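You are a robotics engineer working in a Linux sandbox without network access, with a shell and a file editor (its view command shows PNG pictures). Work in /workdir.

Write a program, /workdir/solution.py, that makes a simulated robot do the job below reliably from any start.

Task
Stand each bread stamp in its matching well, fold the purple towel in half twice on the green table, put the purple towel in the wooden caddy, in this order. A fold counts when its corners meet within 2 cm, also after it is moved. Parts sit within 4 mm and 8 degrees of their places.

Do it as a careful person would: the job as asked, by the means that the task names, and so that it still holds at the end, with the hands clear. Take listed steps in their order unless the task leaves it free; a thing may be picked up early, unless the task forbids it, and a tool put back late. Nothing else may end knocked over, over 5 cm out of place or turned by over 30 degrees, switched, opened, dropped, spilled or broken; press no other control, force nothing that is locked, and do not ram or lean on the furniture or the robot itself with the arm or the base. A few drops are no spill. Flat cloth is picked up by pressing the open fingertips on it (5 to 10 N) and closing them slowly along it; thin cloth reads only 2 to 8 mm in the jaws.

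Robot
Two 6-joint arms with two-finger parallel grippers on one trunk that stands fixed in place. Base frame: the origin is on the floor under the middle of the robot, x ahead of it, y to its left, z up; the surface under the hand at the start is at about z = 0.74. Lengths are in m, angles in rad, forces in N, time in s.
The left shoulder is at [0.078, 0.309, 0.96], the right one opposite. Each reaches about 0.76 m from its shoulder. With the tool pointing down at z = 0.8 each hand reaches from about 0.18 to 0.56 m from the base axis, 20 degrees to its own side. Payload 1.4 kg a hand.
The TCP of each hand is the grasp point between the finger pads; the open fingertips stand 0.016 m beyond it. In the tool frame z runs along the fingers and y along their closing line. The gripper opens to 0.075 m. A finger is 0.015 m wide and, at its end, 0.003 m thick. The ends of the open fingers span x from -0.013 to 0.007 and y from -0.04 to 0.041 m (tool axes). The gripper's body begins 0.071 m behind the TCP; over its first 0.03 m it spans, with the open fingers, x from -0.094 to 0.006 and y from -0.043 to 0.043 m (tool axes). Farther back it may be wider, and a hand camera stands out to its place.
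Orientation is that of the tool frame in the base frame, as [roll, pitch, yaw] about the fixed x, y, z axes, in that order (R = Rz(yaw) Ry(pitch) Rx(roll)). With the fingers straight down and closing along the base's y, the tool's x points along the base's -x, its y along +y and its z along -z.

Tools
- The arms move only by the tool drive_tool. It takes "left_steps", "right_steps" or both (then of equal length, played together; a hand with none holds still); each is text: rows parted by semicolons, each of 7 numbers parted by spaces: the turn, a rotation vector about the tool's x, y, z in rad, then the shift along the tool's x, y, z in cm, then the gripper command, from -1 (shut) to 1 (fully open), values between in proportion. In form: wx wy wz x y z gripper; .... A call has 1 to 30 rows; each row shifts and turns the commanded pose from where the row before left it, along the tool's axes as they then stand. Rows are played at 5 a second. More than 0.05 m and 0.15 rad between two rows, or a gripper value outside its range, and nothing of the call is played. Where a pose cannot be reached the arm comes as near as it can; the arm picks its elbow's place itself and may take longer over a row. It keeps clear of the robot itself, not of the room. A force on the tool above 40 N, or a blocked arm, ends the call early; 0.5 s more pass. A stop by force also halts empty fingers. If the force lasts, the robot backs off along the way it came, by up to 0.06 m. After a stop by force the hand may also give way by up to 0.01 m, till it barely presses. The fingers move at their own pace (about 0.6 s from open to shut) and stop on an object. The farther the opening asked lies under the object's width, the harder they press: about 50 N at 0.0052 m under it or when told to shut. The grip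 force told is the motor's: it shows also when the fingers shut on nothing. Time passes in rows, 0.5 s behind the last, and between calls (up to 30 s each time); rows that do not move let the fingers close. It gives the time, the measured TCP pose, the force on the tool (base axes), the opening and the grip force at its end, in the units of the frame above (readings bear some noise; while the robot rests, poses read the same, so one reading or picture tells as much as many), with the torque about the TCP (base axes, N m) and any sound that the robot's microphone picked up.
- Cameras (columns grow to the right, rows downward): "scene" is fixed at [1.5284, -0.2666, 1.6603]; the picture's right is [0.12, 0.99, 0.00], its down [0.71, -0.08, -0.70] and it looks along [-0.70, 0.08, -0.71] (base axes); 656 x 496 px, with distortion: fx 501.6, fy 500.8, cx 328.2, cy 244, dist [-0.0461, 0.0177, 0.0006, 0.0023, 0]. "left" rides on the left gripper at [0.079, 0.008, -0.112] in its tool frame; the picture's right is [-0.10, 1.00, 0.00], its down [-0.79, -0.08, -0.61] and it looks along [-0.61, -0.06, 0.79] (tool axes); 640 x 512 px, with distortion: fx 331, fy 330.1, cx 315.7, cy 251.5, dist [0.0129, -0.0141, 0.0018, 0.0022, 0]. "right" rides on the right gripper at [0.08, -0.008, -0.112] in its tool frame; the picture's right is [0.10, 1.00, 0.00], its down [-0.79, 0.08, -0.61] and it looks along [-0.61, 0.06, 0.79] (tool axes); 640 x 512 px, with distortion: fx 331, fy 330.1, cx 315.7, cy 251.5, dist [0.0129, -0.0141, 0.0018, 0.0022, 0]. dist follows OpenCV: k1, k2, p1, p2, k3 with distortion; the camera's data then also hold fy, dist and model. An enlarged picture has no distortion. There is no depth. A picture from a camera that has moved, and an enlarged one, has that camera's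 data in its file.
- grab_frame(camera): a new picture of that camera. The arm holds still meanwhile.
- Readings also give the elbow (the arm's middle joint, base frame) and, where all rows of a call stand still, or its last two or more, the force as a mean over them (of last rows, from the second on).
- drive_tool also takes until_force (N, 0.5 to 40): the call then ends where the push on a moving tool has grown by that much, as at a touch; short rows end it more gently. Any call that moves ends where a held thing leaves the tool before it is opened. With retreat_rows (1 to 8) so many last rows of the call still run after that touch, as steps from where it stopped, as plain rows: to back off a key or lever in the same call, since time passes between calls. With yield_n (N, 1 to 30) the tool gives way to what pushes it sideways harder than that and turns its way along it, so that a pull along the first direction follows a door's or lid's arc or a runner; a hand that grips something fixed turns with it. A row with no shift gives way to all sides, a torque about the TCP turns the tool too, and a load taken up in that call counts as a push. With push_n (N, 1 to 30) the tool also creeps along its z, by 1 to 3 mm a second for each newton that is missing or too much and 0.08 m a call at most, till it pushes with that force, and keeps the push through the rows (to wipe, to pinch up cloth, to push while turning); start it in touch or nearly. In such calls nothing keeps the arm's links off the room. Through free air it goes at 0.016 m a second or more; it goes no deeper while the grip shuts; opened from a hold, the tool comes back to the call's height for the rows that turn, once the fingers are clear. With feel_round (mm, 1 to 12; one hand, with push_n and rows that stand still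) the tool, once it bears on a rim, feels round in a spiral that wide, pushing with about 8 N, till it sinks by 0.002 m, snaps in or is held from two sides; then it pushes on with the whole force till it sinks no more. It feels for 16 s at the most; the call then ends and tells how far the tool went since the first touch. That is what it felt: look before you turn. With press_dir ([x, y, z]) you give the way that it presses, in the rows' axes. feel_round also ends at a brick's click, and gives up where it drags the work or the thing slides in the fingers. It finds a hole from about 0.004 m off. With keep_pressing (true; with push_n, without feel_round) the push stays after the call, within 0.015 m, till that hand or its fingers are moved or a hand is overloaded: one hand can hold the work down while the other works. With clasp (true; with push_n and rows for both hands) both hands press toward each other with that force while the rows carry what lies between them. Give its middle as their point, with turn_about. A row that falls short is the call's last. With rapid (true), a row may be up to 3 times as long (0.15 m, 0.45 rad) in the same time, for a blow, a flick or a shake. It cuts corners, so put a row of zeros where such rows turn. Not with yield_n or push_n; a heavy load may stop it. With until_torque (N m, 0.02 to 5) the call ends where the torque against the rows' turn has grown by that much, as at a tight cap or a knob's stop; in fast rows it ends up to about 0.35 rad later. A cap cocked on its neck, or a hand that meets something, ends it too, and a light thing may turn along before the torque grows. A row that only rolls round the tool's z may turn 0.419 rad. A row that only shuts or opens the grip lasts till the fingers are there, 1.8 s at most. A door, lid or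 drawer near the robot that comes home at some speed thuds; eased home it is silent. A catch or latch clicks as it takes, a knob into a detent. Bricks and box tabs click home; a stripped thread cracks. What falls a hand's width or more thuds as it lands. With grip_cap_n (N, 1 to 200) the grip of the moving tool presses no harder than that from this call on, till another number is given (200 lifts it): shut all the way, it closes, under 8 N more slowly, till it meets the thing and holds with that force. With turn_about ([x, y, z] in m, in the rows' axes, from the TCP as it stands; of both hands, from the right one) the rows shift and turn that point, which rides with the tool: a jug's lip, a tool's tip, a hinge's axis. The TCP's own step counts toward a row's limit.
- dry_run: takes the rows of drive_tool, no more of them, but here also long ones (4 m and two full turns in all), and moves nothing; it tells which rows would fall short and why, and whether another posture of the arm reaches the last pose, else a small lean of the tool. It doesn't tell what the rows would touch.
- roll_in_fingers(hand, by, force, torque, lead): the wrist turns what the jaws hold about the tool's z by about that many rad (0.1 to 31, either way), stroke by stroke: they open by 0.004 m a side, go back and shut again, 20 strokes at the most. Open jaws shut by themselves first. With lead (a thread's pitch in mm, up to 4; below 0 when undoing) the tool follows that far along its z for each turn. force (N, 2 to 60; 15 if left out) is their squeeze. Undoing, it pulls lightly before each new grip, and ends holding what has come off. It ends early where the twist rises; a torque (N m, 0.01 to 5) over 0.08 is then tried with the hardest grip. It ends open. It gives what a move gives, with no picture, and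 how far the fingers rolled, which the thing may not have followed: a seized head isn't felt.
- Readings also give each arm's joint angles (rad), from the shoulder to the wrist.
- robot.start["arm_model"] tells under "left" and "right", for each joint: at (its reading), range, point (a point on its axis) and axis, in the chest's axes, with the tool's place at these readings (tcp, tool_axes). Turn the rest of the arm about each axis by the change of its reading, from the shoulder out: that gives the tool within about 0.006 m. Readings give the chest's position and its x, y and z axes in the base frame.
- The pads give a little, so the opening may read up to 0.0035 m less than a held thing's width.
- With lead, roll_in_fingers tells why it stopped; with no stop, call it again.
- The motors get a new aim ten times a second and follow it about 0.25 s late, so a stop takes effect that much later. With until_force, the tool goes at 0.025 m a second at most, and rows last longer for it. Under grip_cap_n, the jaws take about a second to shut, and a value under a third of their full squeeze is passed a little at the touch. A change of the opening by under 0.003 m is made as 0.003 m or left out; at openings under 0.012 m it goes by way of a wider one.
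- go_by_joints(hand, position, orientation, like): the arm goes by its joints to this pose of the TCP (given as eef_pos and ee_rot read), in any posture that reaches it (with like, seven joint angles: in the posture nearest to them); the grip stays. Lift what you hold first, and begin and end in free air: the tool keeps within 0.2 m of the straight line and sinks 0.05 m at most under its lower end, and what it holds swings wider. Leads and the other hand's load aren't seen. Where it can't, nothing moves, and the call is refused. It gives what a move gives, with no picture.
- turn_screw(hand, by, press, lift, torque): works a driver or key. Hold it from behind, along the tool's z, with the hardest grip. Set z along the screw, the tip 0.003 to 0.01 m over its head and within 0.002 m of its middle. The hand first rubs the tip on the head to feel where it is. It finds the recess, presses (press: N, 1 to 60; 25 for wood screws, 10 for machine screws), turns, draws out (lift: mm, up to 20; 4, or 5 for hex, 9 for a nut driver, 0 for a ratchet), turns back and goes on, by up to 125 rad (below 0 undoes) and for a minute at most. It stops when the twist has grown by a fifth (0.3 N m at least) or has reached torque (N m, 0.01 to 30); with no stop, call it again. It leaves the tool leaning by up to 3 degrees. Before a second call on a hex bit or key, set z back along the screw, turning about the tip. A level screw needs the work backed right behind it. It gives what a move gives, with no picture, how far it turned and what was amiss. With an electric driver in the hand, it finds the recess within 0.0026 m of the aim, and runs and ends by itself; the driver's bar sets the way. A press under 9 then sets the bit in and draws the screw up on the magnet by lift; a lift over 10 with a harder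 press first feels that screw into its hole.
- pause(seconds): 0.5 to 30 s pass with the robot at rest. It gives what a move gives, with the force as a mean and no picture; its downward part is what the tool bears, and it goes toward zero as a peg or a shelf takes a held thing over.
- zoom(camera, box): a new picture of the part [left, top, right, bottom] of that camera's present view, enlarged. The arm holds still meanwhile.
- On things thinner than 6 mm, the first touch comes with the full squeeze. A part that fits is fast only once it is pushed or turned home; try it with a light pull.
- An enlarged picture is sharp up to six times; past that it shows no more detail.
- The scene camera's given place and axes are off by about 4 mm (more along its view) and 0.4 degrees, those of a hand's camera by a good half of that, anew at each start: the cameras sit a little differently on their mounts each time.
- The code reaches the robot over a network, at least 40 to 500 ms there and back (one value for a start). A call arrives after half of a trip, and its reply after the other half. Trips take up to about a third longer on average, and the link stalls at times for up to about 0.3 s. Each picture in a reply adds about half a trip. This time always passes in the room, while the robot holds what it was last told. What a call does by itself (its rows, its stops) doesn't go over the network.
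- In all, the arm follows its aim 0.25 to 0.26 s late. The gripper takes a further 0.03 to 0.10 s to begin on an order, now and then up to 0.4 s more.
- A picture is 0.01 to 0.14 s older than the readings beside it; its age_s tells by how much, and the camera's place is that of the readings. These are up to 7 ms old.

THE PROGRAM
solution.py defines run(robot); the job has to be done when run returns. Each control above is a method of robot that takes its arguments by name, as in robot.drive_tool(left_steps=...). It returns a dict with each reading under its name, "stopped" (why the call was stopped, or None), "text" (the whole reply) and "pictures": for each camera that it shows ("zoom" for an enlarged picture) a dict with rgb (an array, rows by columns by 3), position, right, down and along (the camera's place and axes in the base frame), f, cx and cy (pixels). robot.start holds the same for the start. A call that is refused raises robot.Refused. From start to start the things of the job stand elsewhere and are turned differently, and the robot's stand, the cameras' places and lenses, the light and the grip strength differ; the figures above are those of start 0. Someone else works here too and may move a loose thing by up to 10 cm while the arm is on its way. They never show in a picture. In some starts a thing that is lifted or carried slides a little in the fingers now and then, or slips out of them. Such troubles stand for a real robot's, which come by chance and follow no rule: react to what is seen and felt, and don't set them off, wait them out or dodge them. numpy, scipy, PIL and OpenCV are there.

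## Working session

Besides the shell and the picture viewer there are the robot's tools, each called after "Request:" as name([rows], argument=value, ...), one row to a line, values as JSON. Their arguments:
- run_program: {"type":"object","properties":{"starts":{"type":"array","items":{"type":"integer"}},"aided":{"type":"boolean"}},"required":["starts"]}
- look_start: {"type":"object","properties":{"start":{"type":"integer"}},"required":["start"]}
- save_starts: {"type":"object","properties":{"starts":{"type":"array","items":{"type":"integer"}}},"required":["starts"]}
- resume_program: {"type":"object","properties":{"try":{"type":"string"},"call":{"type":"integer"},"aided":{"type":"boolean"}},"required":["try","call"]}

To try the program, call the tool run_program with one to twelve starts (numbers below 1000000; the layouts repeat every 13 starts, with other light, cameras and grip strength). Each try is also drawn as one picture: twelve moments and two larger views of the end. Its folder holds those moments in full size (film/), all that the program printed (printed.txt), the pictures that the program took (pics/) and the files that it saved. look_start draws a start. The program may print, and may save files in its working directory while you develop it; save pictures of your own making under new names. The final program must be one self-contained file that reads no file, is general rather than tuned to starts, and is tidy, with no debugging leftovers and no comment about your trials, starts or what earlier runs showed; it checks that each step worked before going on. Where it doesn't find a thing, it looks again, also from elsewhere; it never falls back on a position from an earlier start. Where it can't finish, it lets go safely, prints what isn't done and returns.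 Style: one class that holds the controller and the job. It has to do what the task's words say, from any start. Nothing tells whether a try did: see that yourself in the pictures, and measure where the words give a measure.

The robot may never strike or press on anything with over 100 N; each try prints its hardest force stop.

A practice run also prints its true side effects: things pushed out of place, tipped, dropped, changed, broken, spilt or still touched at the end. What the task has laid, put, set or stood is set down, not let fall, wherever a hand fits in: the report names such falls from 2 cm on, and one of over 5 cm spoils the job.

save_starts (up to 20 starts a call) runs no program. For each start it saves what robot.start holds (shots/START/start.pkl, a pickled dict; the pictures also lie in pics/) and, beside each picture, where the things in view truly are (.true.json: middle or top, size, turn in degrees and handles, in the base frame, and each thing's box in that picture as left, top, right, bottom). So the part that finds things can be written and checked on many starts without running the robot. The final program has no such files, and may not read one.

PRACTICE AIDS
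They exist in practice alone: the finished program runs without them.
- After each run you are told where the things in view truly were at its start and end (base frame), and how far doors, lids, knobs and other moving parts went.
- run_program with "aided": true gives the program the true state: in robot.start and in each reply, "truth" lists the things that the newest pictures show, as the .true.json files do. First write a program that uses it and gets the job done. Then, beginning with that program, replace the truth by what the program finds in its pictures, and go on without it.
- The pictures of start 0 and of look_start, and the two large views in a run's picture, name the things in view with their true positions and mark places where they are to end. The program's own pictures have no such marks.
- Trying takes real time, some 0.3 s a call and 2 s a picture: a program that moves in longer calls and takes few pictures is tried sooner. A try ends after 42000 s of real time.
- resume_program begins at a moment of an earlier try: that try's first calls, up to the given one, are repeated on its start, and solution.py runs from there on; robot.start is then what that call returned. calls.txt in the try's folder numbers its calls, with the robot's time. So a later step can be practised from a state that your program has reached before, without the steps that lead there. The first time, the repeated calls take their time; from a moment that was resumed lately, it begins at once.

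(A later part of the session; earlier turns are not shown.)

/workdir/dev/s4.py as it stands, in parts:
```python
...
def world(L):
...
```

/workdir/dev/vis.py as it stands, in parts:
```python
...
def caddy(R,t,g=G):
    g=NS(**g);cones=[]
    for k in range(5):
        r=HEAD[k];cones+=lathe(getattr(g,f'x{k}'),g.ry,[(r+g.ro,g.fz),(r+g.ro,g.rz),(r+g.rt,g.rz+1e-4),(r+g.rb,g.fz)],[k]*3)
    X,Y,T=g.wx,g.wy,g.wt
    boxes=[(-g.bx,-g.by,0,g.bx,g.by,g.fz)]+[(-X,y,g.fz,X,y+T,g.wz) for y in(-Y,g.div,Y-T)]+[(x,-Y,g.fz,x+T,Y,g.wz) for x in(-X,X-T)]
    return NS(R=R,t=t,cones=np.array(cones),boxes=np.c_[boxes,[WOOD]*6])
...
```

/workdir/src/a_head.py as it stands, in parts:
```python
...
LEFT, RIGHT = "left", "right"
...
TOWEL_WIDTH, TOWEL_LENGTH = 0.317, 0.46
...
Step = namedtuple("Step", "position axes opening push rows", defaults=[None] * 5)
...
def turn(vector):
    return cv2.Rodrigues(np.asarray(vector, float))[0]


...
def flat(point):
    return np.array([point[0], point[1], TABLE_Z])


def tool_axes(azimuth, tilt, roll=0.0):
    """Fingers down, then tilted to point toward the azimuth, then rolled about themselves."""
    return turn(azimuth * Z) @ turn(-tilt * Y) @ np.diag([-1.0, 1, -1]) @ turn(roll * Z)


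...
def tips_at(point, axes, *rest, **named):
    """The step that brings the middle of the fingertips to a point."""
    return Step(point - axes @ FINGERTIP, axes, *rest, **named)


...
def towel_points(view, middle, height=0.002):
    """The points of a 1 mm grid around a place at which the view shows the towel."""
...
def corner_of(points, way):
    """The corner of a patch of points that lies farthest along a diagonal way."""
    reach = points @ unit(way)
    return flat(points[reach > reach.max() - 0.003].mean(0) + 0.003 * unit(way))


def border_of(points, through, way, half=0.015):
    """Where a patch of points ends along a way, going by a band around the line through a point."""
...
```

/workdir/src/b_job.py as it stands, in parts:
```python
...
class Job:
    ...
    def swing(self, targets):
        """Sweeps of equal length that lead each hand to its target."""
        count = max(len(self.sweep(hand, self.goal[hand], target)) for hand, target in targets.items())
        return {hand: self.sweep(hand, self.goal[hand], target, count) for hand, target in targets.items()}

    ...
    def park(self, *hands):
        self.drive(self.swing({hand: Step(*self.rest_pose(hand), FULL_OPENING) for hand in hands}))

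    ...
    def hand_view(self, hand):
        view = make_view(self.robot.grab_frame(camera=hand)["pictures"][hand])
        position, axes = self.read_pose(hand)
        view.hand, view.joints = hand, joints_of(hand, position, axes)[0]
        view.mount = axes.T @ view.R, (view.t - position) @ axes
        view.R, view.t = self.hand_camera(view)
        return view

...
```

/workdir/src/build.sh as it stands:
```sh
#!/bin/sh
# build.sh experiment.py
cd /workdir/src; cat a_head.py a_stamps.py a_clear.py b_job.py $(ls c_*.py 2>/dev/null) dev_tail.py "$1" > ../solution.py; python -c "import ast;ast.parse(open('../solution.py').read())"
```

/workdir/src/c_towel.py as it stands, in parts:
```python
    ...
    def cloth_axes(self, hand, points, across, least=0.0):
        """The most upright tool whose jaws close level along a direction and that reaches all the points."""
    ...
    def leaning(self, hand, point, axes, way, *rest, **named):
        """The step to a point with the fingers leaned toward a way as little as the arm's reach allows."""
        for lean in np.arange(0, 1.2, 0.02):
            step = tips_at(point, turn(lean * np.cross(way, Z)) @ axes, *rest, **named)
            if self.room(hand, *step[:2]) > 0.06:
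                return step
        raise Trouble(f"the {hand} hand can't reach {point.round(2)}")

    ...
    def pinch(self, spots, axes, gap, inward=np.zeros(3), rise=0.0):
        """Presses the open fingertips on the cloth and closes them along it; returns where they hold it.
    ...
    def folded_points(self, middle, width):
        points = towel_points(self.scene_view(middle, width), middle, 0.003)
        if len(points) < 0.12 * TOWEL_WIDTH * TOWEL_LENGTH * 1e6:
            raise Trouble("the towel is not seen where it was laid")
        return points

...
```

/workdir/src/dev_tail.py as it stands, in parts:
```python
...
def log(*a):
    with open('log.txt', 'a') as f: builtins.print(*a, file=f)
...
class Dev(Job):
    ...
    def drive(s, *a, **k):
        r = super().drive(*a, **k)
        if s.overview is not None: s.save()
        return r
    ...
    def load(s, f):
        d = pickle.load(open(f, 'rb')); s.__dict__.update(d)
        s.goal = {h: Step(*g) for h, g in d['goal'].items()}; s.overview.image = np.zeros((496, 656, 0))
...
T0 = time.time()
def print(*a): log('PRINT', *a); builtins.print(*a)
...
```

View /workdir/v/a.png

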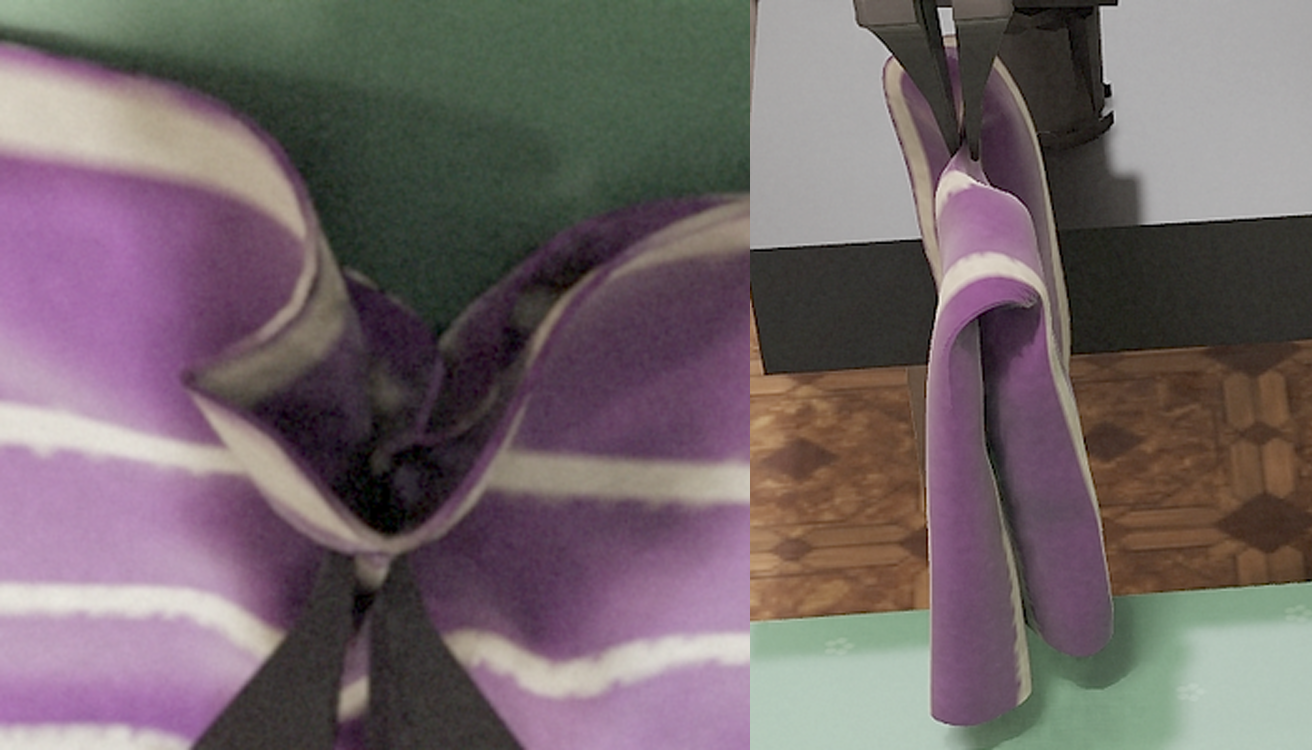

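```bash
cd /workdir; cat > src/e56.py <<'EOF'
OVER = 0.065
def slide(j, start, end, push=4, gap=0.06):
    axes = j.cloth_axes(RIGHT, [start + 0.03 * Z, end + 0.03 * Z], X)
    j.drive(j.swing({RIGHT: tips_at(start + 0.04 * Z, axes, gap)}))
    j.drive({RIGHT: [tips_at(start + 0.008 * Z, axes), tips_at(start, axes, push=push, rows=2), tips_at(end, axes), Step(rows=1), Step(push=0), tips_at(end + 0.05 * Z, axes)]}, pace=0.03)
def run(robot):
    j = Dev(robot); j.load('/workdir/runs/065_start0/034_state.pkl'); ye = j.table_corner[1]
    points = j.folded_points(flat([j.table_corner[0] + 0.1, j.caddy.t[1] - 0.41]), 0.6)
    mid = flat(points.mean(0)); right = border_of(points, mid, -Y, 0.04)
    mid = (border_of(points, right + 0.08 * Y, X) + border_of(points, right + 0.08 * Y, -X)) / 2
    slide(j, flat([mid[0], right[1] + OVER + 0.02]), flat([mid[0] + 0.015, ye + 0.02]))
    j.park(RIGHT)
    points = j.folded_points(flat([j.table_corner[0] + 0.1, ye + 0.18]), 0.6)
    seen_corner = corner_of(points, Y - X); near = border_of(points, flat([mid[0], ye + 0.03]), -X)
    spot = seen_corner + [0.072, -0.014, 0]
    axes = j.cloth_axes(RIGHT, [spot, spot + 0.08 * Z], Y)
    j.drive(j.swing({RIGHT: tips_at(spot + [-0.04, 0, 0.08], axes, 0.048)}))
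    points = towel_points(j.hand_view(RIGHT), spot, 0.003)
    corner = corner_of(points, Y - X)
    bite = j.pinch({RIGHT: border_of(points, corner + 0.072 * X, Y) - 0.014 * Y}, {RIGHT: axes}, 0.048, -Y, 0.004)[RIGHT]
    over = TOWEL_LENGTH - (seen_corner[1] - ye)
    end = flat([near[0] + bite[0] - corner[0], ye - over + (corner - bite)[1] - 0.009])
    j.note(seen_corner=seen_corner, corner=corner, bite=bite, near=near, end=end, over=over)
    def laid(back, height, lean, *rest, **named):
        return j.leaning(RIGHT, end + [0, back, height], turn(lean * X) @ tool_axes(0, 0.1), X, *rest, **named)
    span = bite[1] - end[1]
    j.drive({RIGHT: [tips_at(bite + 0.02 * Z, axes, push=0, rows=2), laid(span - 0.05, 0.08, 0), laid(span - 0.14, 0.14, 0.15), laid(0.13, 0.125, 0.4), laid(0.05, 0.055, 0.7), laid(0, 0.008, 0.9), Step(rows=1)]}, pace=0.025)
    j.peek(end + 0.08 * Y, 'laid')
    j.drive({RIGHT: [laid(0, 0.008, 0.9, 0.025, rows=2), Step(rows=1), laid(-0.05, 0.03, 0.9, rows=3), laid(-0.06, 0.1, 0.6)]})
    j.park(RIGHT)
    points = j.folded_points(flat([j.table_corner[0] + 0.1, ye + 0.08]), 0.4)
    loop = border_of(points, flat(points.mean(0)), Y, 0.04)
    mid = (border_of(points, loop - 0.05 * Y, X) + border_of(points, loop - 0.05 * Y, -X)) / 2
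    slide(j, mid, flat([j.table_corner[0] + 0.11, j.caddy.t[1] - 0.24]), 3)
    j.park(RIGHT); j.peek(flat([j.table_corner[0] + 0.1, j.caddy.t[1] - 0.3]), 'end'); log('real', time.time() - T0)
EOF
sh src/build.sh e56.py;  python dev/mock.py runs/065_start0/034_state.pkl runs/065_start0/pics/046_zoom 2>&1 | tail -8 | cut -c1-200
```

```text
    S.run(m); print('mock time', m.t)
    ~~~~~^^^
  File "/workdir/solution.py", line 1520, in run
    seen_corner = corner_of(points, Y - X); near = border_of(points, flat([mid[0], ye + 0.03]), -X)
                                                   ~~~~~~~~~^^^^^^^^^^^^^^^^^^^^^^^^^^^^^^^^^^^^^^^
  File "/workdir/solution.py", line 486, in border_of
    raise Trouble("an edge is not seen where it should be")
solution.Trouble: an edge is not seen where it should be
```

```bash
cd /workdir; cat > dev/s8.py <<'EOF'
from s4 import *
j=world(0)
for p in ([0.36,-0.67,0.75],[0.36,-0.6,0.8],[0.36,-0.54,0.865],[0.41,-0.53,0.75]):
  for lean in (0,0.2,0.4,0.6):
    try: s=j.leaning(RIGHT,np.array(p),turn(lean*X)@tool_axes(0,0.1),X); print(p,lean,s.axes[:,2].round(2))
    except Trouble: print(p,lean,'no')
EOF
cd dev; python s8.py
```

```text
[0.36, -0.67, 0.75] 0 [ 0.1  0.  -1. ]
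[0.36, -0.67, 0.75] 0.2 [ 0.1   0.2  -0.98]
[0.36, -0.67, 0.75] 0.4 [ 0.38  0.39 -0.84]
[0.36, -0.67, 0.75] 0.6 no
[0.36, -0.6, 0.8] 0 [ 0.1  0.  -1. ]
[0.36, -0.6, 0.8] 0.2 [ 0.1   0.2  -0.98]
[0.36, -0.6, 0.8] 0.4 [ 0.1   0.39 -0.92]
[0.36, -0.6, 0.8] 0.6 [ 0.41  0.56 -0.72]
[0.36, -0.54, 0.865] 0 [ 0.1  0.  -1. ]
[0.36, -0.54, 0.865] 0.2 [ 0.1   0.2  -0.98]
[0.36, -0.54, 0.865] 0.4 [ 0.1   0.39 -0.92]
[0.36, -0.54, 0.865] 0.6 [ 0.31  0.56 -0.77]
[0.41, -0.53, 0.75] 0 [ 0.1  0.  -1. ]
[0.41, -0.53, 0.75] 0.2 [ 0.1   0.2  -0.98]
[0.41, -0.53, 0.75] 0.4 [ 0.1   0.39 -0.92]
[0.41, -0.53, 0.75] 0.6 [ 0.13  0.56 -0.82]
```

```bash
cd /workdir && ls src && wc -l src/*.py && cat src/c_towel.py
```

```text
a_clear.py
a_head.py
a_stamps.py
b_job.py
build.sh
c_a_stamps.py
c_b_stamps.py
c_towel.py
dev_tail.py
e1.py
e10.py
e11.py
e12.py
e13.py
e14.py
e15.py
e16.py
e17.py
e18.py
e19.py
e2.py
e20.py
e21.py
e22.py
e23.py
e24.py
e25.py
e26.py
e27.py
e28.py
e29.py
e3.py
e30.py
e31.py
e32.py
e33.py
e34.py
e35.py
e36.py
e37.py
e38.py
e39.py
e4.py
e40.py
e41.py
e42.py
e43.py
e44.py
e45.py
e46.py
e47.py
e48.py
e49.py
e5.py
e50.py
e51.py
e52.py
e53.py
e54.py
e55.py
e56.py
e6.py
e7.py
e8.py
e9.py
last.sh
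st.sh
    47 src/a_clear.py
   504 src/a_head.py
    97 src/a_stamps.py
   211 src/b_job.py
   106 src/c_a_stamps.py
   234 src/c_b_stamps.py
   208 src/c_towel.py
    99 src/dev_tail.py
    14 src/e1.py
    12 src/e10.py
    17 src/e11.py
    11 src/e12.py
    13 src/e13.py
    20 src/e14.py
    17 src/e15.py
    35 src/e16.py
    26 src/e17.py
    16 src/e18.py
    14 src/e19.py
    26 src/e2.py
     7 src/e20.py
    21 src/e21.py
    15 src/e22.py
    13 src/e23.py
    18 src/e24.py
    10 src/e25.py
    17 src/e26.py
     9 src/e27.py
    15 src/e28.py
    18 src/e29.py
    30 src/e3.py
    13 src/e30.py
    10 src/e31.py
    25 src/e32.py
    33 src/e33.py
    29 src/e34.py
     4 src/e35.py
    22 src/e36.py
    25 src/e37.py
    26 src/e38.py
    15 src/e39.py
    20 src/e4.py
     3 src/e40.py
     5 src/e41.py
    41 src/e42.py
     3 src/e43.py
     3 src/e44.py
    21 src/e45.py
    30 src/e46.py
    22 src/e47.py
     5 src/e48.py
    14 src/e49.py
    21 src/e5.py
    15 src/e50.py
    22 src/e51.py
     5 src/e52.py
     2 src/e53.py
     2 src/e54.py
    19 src/e55.py
    35 src/e56.py
    23 src/e6.py
    33 src/e7.py
    14 src/e8.py
    29 src/e9.py
  2489 total

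    # ---- handling cloth

    def tip(self, hand):
        return fingertips(*self.pose(hand))

    def cloth_axes(self, hand, points, across, least=0.0):
        """The most upright tool whose jaws close level along a direction and that reaches all the points."""
        choices = []
        for sign, tilt in product((1, -1), np.arange(-0.6, 0.61, 0.05)):
            axes = tool_axes(heading(sign * across) - np.pi / 2, tilt)
            room = min(self.room(hand, *tips_at(point, axes)[:2]) for point in points)
            choices.append((abs(tilt - least) + 20 * max(0, 0.08 - room) + 0.05 * abs(joints_of(hand, points[0], axes)[0][5]), room, axes))
        _, room, axes = min(choices, key=lambda choice: choice[0])
        return axes if room > 0.02 else None

    def leaning(self, hand, point, axes, way, *rest, **named):
        """The step to a point with the fingers leaned toward a way as little as the arm's reach allows."""
        for lean in np.arange(0, 1.2, 0.02):
            step = tips_at(point, turn(lean * np.cross(way, Z)) @ axes, *rest, **named)
            if self.room(hand, *step[:2]) > 0.06:
                return step
        raise Trouble(f"the {hand} hand can't reach {point.round(2)}")

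    def reaching(self, hand, point, axes, *rest, **named):
        return self.leaning(hand, point, axes, unit(flat(point) - flat(shoulder(hand))), *rest, **named)

    def pinch(self, spots, axes, gap, inward=np.zeros(3), rise=0.0):
        """Presses the open fingertips on the cloth and closes them along it; returns where they hold it.

        At an edge, the outer finger slides on the table to catch every layer, while the one that lies
        inward, higher by rise, stays still so that the layers don't slide on each other.
        """
        ways = {hand: level(heading(axes[hand][:, 1])) * np.sign(axes[hand][:, 1] @ inward) for hand in spots}
        aims, misses, push = dict(spots), dict.fromkeys(spots, 0), 4 if rise else 7

        def at(hand, height, opening, *rest):
            lean = turn(min(0.2, rise / max(opening, 0.02)) * np.cross(ways[hand], Z))
            return tips_at(aims[hand] + height * Z + ways[hand] * (gap - opening) / 2, lean @ axes[hand], opening, *rest)

        for _ in range(3):
            aims = {hand: aims[hand] - misses[hand] for hand in spots}
            self.drive({hand: [at(hand, 0.015, gap, 0), at(hand, 0.006, gap), at(hand, -0.001, gap, 4, 2)] for hand in spots})
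            misses = {hand: flat(self.tip(hand)) - spots[hand] for hand in spots}
            self.note(misses=list(misses.values()))
            if max(abs(misses[hand] @ axes[hand][:, 1]) for hand in spots) < (0.004 if rise else 0.0025):
                break
        aims = {hand: aims[hand] + 0.008 * ways[hand] for hand in spots}
        for opening in np.linspace(gap, 0.017, 4 if rise else 2)[1:]:
            if self.drive({hand: [Step(push=push), at(hand, -0.001, opening, push, 3 if rise else 6)] for hand in spots}):
                continue
            for hand in spots:
                lag = (gap - self.width(hand)) / 2 - (self.tip(hand) - spots[hand] - misses[hand]) @ ways[hand]
                aims[hand] = aims[hand] + np.clip(lag, -0.01, 0.01) * ways[hand]
                self.note(lag=lag, z=self.tip(hand)[2])
        self.drive({hand: [at(hand, -0.001, 0.0, push, 2), Step(rows=2)] for hand in spots})
        for _ in range(3):
            weak = [hand for hand in spots if self.reading[hand + "_grip_force"] < 20]
            if weak:
                self.drive({hand: [Step(opening=self.width(hand) + 0.004), Step(opening=0.0), Step(rows=2)] for hand in weak})
        self.note(planned=[spots[hand] + misses[hand] + ways[hand] * gap / 2 for hand in spots], got=[self.tip(hand) for hand in spots], w=[self.width(hand) for hand in spots])
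        return {hand: flat(self.tip(hand)) for hand in spots}

    def edge_grip(self, hand, edge, gap):
        """Spot, axes and azimuth for a pinch on a far edge: as square to it and as upright as the arm allows."""
        choices = []
        for azimuth, tilt in product(np.radians(np.arange(50, 91, 2.5)), np.arange(-0.6, 0.7, 0.05)):
            way, axes = level(azimuth + np.pi / 2), tool_axes(azimuth, tilt)
            spot = edge + 0.008 * X + gap / 2 * way
            room = min(self.room(hand, *tips_at(spot + along * way + 0.012 * Z, turn(lean * np.cross(way, Z)) @ axes)[:2])
                       for along, lean in ((0, 0), (0, 0.09), (gap / 2 - 0.012, 0.2), (gap / 2, 0.2)))
            choices.append((0.4 * abs(tilt - 0.45 * (hand == RIGHT)) - azimuth + 20 * max(0, 0.1 - room), spot, axes, azimuth))
        return min(choices, key=lambda choice: choice[0])[1:]

    def find_towel(self):
        """The flat towel's middle and the direction of its short sides, from its far edge."""
        middle = self.table_corner + [0.2, 0.28, 0]
        view = self.scene_view(middle, 0.75)
        points = towel_points(view, middle)
        if len(points) < 0.5 * TOWEL_WIDTH * TOWEL_LENGTH * 1e6:
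            raise Trouble("the towel is not seen lying open")
        far_left, far_right = corner_of(points, X + Y), corner_of(points, X - Y)
        along = unit(far_left - far_right)
        across = np.cross(along, Z)
        whole = np.linalg.norm(far_left - far_right) > TOWEL_LENGTH - 0.015
        far = (far_left + far_right) / 2 if whole else far_left - TOWEL_LENGTH / 2 * along
        return Record(view=view, middle=far - TOWEL_WIDTH / 2 * across, across=across, along=along, whole=whole, points=points)

    def folded_points(self, middle, width):
        points = towel_points(self.scene_view(middle, width), middle, 0.003)
        if len(points) < 0.12 * TOWEL_WIDTH * TOWEL_LENGTH * 1e6:
            raise Trouble("the towel is not seen where it was laid")
        return points

    def drag_towel(self, towel, shift):
        """Slides the towel, with the right hand's open fingers pressed on the side that leads."""
        spots = [towel.middle + (TOWEL_LENGTH / 2 - 0.05) * np.sign(shift @ towel.along) * towel.along + part * towel.across
                 for part in np.arange(-0.11, 0.111, 0.01)]
        for spot in sorted(spots, key=lambda spot: -unit(spot - towel.middle) @ shift):
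            axes = self.cloth_axes(RIGHT, [spot + 0.03 * Z, spot + shift + 0.03 * Z], towel.along)
            if min(spot[0], spot[0] + shift[0]) > self.table_corner[0] + 0.035 and axes is not None:
                break
        else:
            raise Trouble("the towel can't be slid within reach")
        self.drive(self.swing({RIGHT: tips_at(spot + 0.04 * Z, axes, 0.05)}))
        self.drive({RIGHT: [tips_at(spot + 0.005 * Z, axes), tips_at(spot - 0.002 * Z, axes, push=5, rows=2),
                            tips_at(spot + shift - 0.002 * Z, axes), Step(rows=1), Step(push=0), tips_at(spot + shift + 0.04 * Z, axes)]}, pace=0.03)
        self.park(RIGHT)

    def towel_within_reach(self):
        """Slides the towel till both hands reach its long middle line; returns it with their spots and axes."""
        for _ in range(4):
            towel = self.find_towel()
            spots = {hand: towel.middle + SIDE[hand] * HALF_SPAN * towel.along for hand in SIDE}
            axes = {hand: self.cloth_axes(hand, [spots[hand] + 0.03 * Z], towel.across) for hand in SIDE}
            if towel.whole and all(one is not None and one[2, 2] < -0.86 for one in axes.values()):
                return towel, spots, axes
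            goal = flat([self.table_corner[0] + 0.075 + HALF_SPAN * abs(towel.along[0]),
                         self.caddy.t[1] - 0.165 - TOWEL_LENGTH / 2 * towel.along[1] - TOWEL_WIDTH / 2 * abs(towel.across[1])])
            self.drag_towel(towel, np.maximum(goal - towel.middle, [-0.07, -1, 0]))
        raise Trouble("the towel does not come within reach")

    def fold_lengthwise(self):
        """Lifts the towel by its long middle line, so that the halves hang together, and draws it back onto the table."""
        towel, spots, axes = self.towel_within_reach()
        self.drive(self.swing({hand: tips_at(spots[hand] + 0.03 * Z, axes[hand], 0.04) for hand in SIDE}))
        spots = {hand: spots[hand] + cloth_shift(self.hand_view(hand), towel.view, spots[hand])[0] for hand in SIDE}
        self.pinch(spots, axes, 0.04)
        edge = flat([self.table_corner[0], self.caddy.t[1] - 0.41])

        def held(hand, ahead, height, *rest, **named):
            straight = turn(-heading(towel.across) * Z) @ axes[hand]
            return tips_at(edge + [ahead, SIDE[hand] * HALF_SPAN, height], straight, *rest, **named)

        self.drive({hand: [tips_at(spots[hand] + 0.02 * Z, axes[hand], push=0, rows=2), held(hand, towel.middle[0] - edge[0] - 0.06, 0.13),
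                           held(hand, -0.03, 0.17), held(hand, -0.03, 0.05)] for hand in SIDE}, pace=0.03)
        self.drive({hand: [held(hand, 0.09, 0.035), held(hand, 0.16, 0.015), held(hand, 0.172, 0.012, 0.024, rows=2),
                           held(hand, 0.19, 0.012, rows=2), held(hand, 0.18, 0.065)] for hand in SIDE}, pace=0.02)
        self.park(*SIDE)

    def fold_across(self):
        """Takes the strip by its left end, draws it up toward the caddy and lays that end on the other one."""
        middle = flat([self.table_corner[0] + 0.1, self.caddy.t[1] - 0.41])
        points = self.folded_points(middle, 0.6)
        seen_corner = corner_of(points, Y - X)
        spot = seen_corner + [0.072, -0.014, 0]
        axes = self.cloth_axes(RIGHT, [spot, spot + 0.08 * Z], Y)
        self.drive(self.swing({RIGHT: tips_at(spot + [-0.04, 0, 0.08], axes, 0.048)}))
        points = towel_points(self.hand_view(RIGHT), spot, 0.003)
        corner = corner_of(points, Y - X)
        bite = self.pinch({RIGHT: border_of(points, corner + 0.072 * X, Y) - 0.014 * Y}, {RIGHT: axes}, 0.048, -Y, 0.004)[RIGHT]
        top = np.array([bite[0], self.caddy.t[1] - 0.065, TABLE_Z + 0.185])
        self.drive({RIGHT: [tips_at(bite + 0.02 * Z, axes, push=0, rows=2), self.leaning(RIGHT, top, axes, Y)]}, pace=0.025)
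        tail = corner_of(self.folded_points(flat(top) - 0.2 * Y, 0.45), -X - Y) + corner - seen_corner
        end = tail + (corner - bite) * [-1, 1, 0] - [0.008, 0.009, 0]
        self.note(seen_corner=seen_corner, corner=corner, bite=bite, tail=tail, end=end)

        def laid(back, height, lean, *rest, **named):
            return self.leaning(RIGHT, end + [0, back, height], turn(lean * X) @ tool_axes(0, 0.1), X, *rest, **named)

        self.drive({RIGHT: [laid(0.13, 0.125, 0.4), laid(0.05, 0.055, 0.7), laid(0, 0.012, 0.95), Step(rows=1)]}, pace=0.022)
        self.drive({RIGHT: [laid(0.005, 0.02, 0.95, 0.025, rows=2), Step(rows=1), laid(-0.05, 0.03, 0.95, rows=3), laid(-0.09, 0.1, 0.6)]})
        self.park(RIGHT)

    def stow_towel(self):
        """Hangs the folded towel from both hands by its closed long edge, turns it and drapes it into the caddy."""
        points = self.folded_points(flat([self.table_corner[0] + 0.1, self.caddy.t[1] - 0.3]), 0.45)
        middle, gap = flat(points.mean(0)), 0.068
        ends = {hand: border_of(points, middle + 0.04 * X, SIDE[hand] * Y) for hand in SIDE}
        edges = {hand: border_of(points, ends[hand] - inset * Y, X) for hand, inset in ((LEFT, 0.043), (RIGHT, -0.035))}
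        breadth = edges[RIGHT][0] - border_of(points, edges[RIGHT], -X)[0]
        self.drive(self.swing({hand: tips_at(*self.edge_grip(hand, edges[hand] + [0, -0.02 * (hand == LEFT), 0.06], gap)[:2], FULL_OPENING) for hand in SIDE}))
        spots, axes, azimuths = {}, {}, {}
        for hand in SIDE:
            self.note(scene=edges[hand], end=ends[hand])
            points = towel_points(self.hand_view(hand), edges[hand], 0.005)
            edges[hand] = border_of(points, edges[hand], X)
            spots[hand], axes[hand], azimuths[hand] = self.edge_grip(hand, edges[hand], gap)
            self.note(hand=edges[hand], end=border_of(points, edges[hand] - 0.04 * X, SIDE[hand] * Y), axes=axes[hand][:, 2], az=azimuths[hand])
        grips = self.pinch(spots, axes, gap, -X, 0.0035)
        here = flat([np.mean([grips[hand][0] for hand in SIDE]), np.mean([ends[hand][1] for hand in SIDE])])
        hang = breadth - (edges[RIGHT][0] - here[0])
        self.note(grips=list(grips.values()), here=here, hang=hang)
        quarter = heading(self.caddy.R[:, 0]) - np.pi / 2

        def held(hand, place, height, part, *rest, **named):
            spin = turn(part * quarter * Z)
            lean = turn(0.75 * (hand == RIGHT) * min(1, 1.5 * part) * Y)
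            upright = spin @ lean @ tool_axes(azimuths[hand], 0.45 * (hand == RIGHT))
            return self.reaching(hand, place + spin @ (grips[hand] - here + 0.004 * SIDE[hand] * Y) + height * Z, upright, *rest, **named)

        def inside(x, y):
            return placed(self.caddy, np.array([x, y, 0]))

        self.drive({hand: [self.reaching(hand, grips[hand] + 0.02 * Z, axes[hand], push=0, rows=2), held(hand, here + [-0.02, 0.01, 0], 0.08, 0.04),
                           held(hand, here + [-0.04, 0.02, 0], hang + 0.06, 0.15)] for hand in SIDE}, pace=0.03)
        self.peek(here + [-0.04, 0, 0.07], "up")
        self.drive({hand: [held(hand, inside(-0.09, -0.16), hang + 0.08, 0.5), held(hand, inside(-0.04, -0.04), hang + 0.07, 0.85),
                           held(hand, inside(-0.012, 0.032), hang + 0.05, 1)] for hand in SIDE}, pace=0.03)
        self.peek(inside(0, 0.04) + 0.07 * Z, "over")
        last = 0.026 - 0.95 * hang
        drape = (0.03, hang + 0.024), (0.0, hang + 0.002), (last + 0.027, 0.066), (last, 0.032)
        self.drive({hand: [held(hand, inside(-0.012, y), height, 1) for y, height in drape] for hand in SIDE}, pace=0.018)
        self.peek(inside(0, -0.03), "laid")
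        self.drive({hand: [held(hand, inside(-0.012, last - 0.015), 0.045, 1, 0.04, rows=2), held(hand, inside(-0.012, last - 0.05), 0.06, 1),
                           held(hand, inside(-0.04, last - 0.05) + 0.04 * SIDE[hand] * Y, 0.15, 0.8)] for hand in SIDE}, pace=0.03)
        self.park(RIGHT)
        self.park(LEFT)
```

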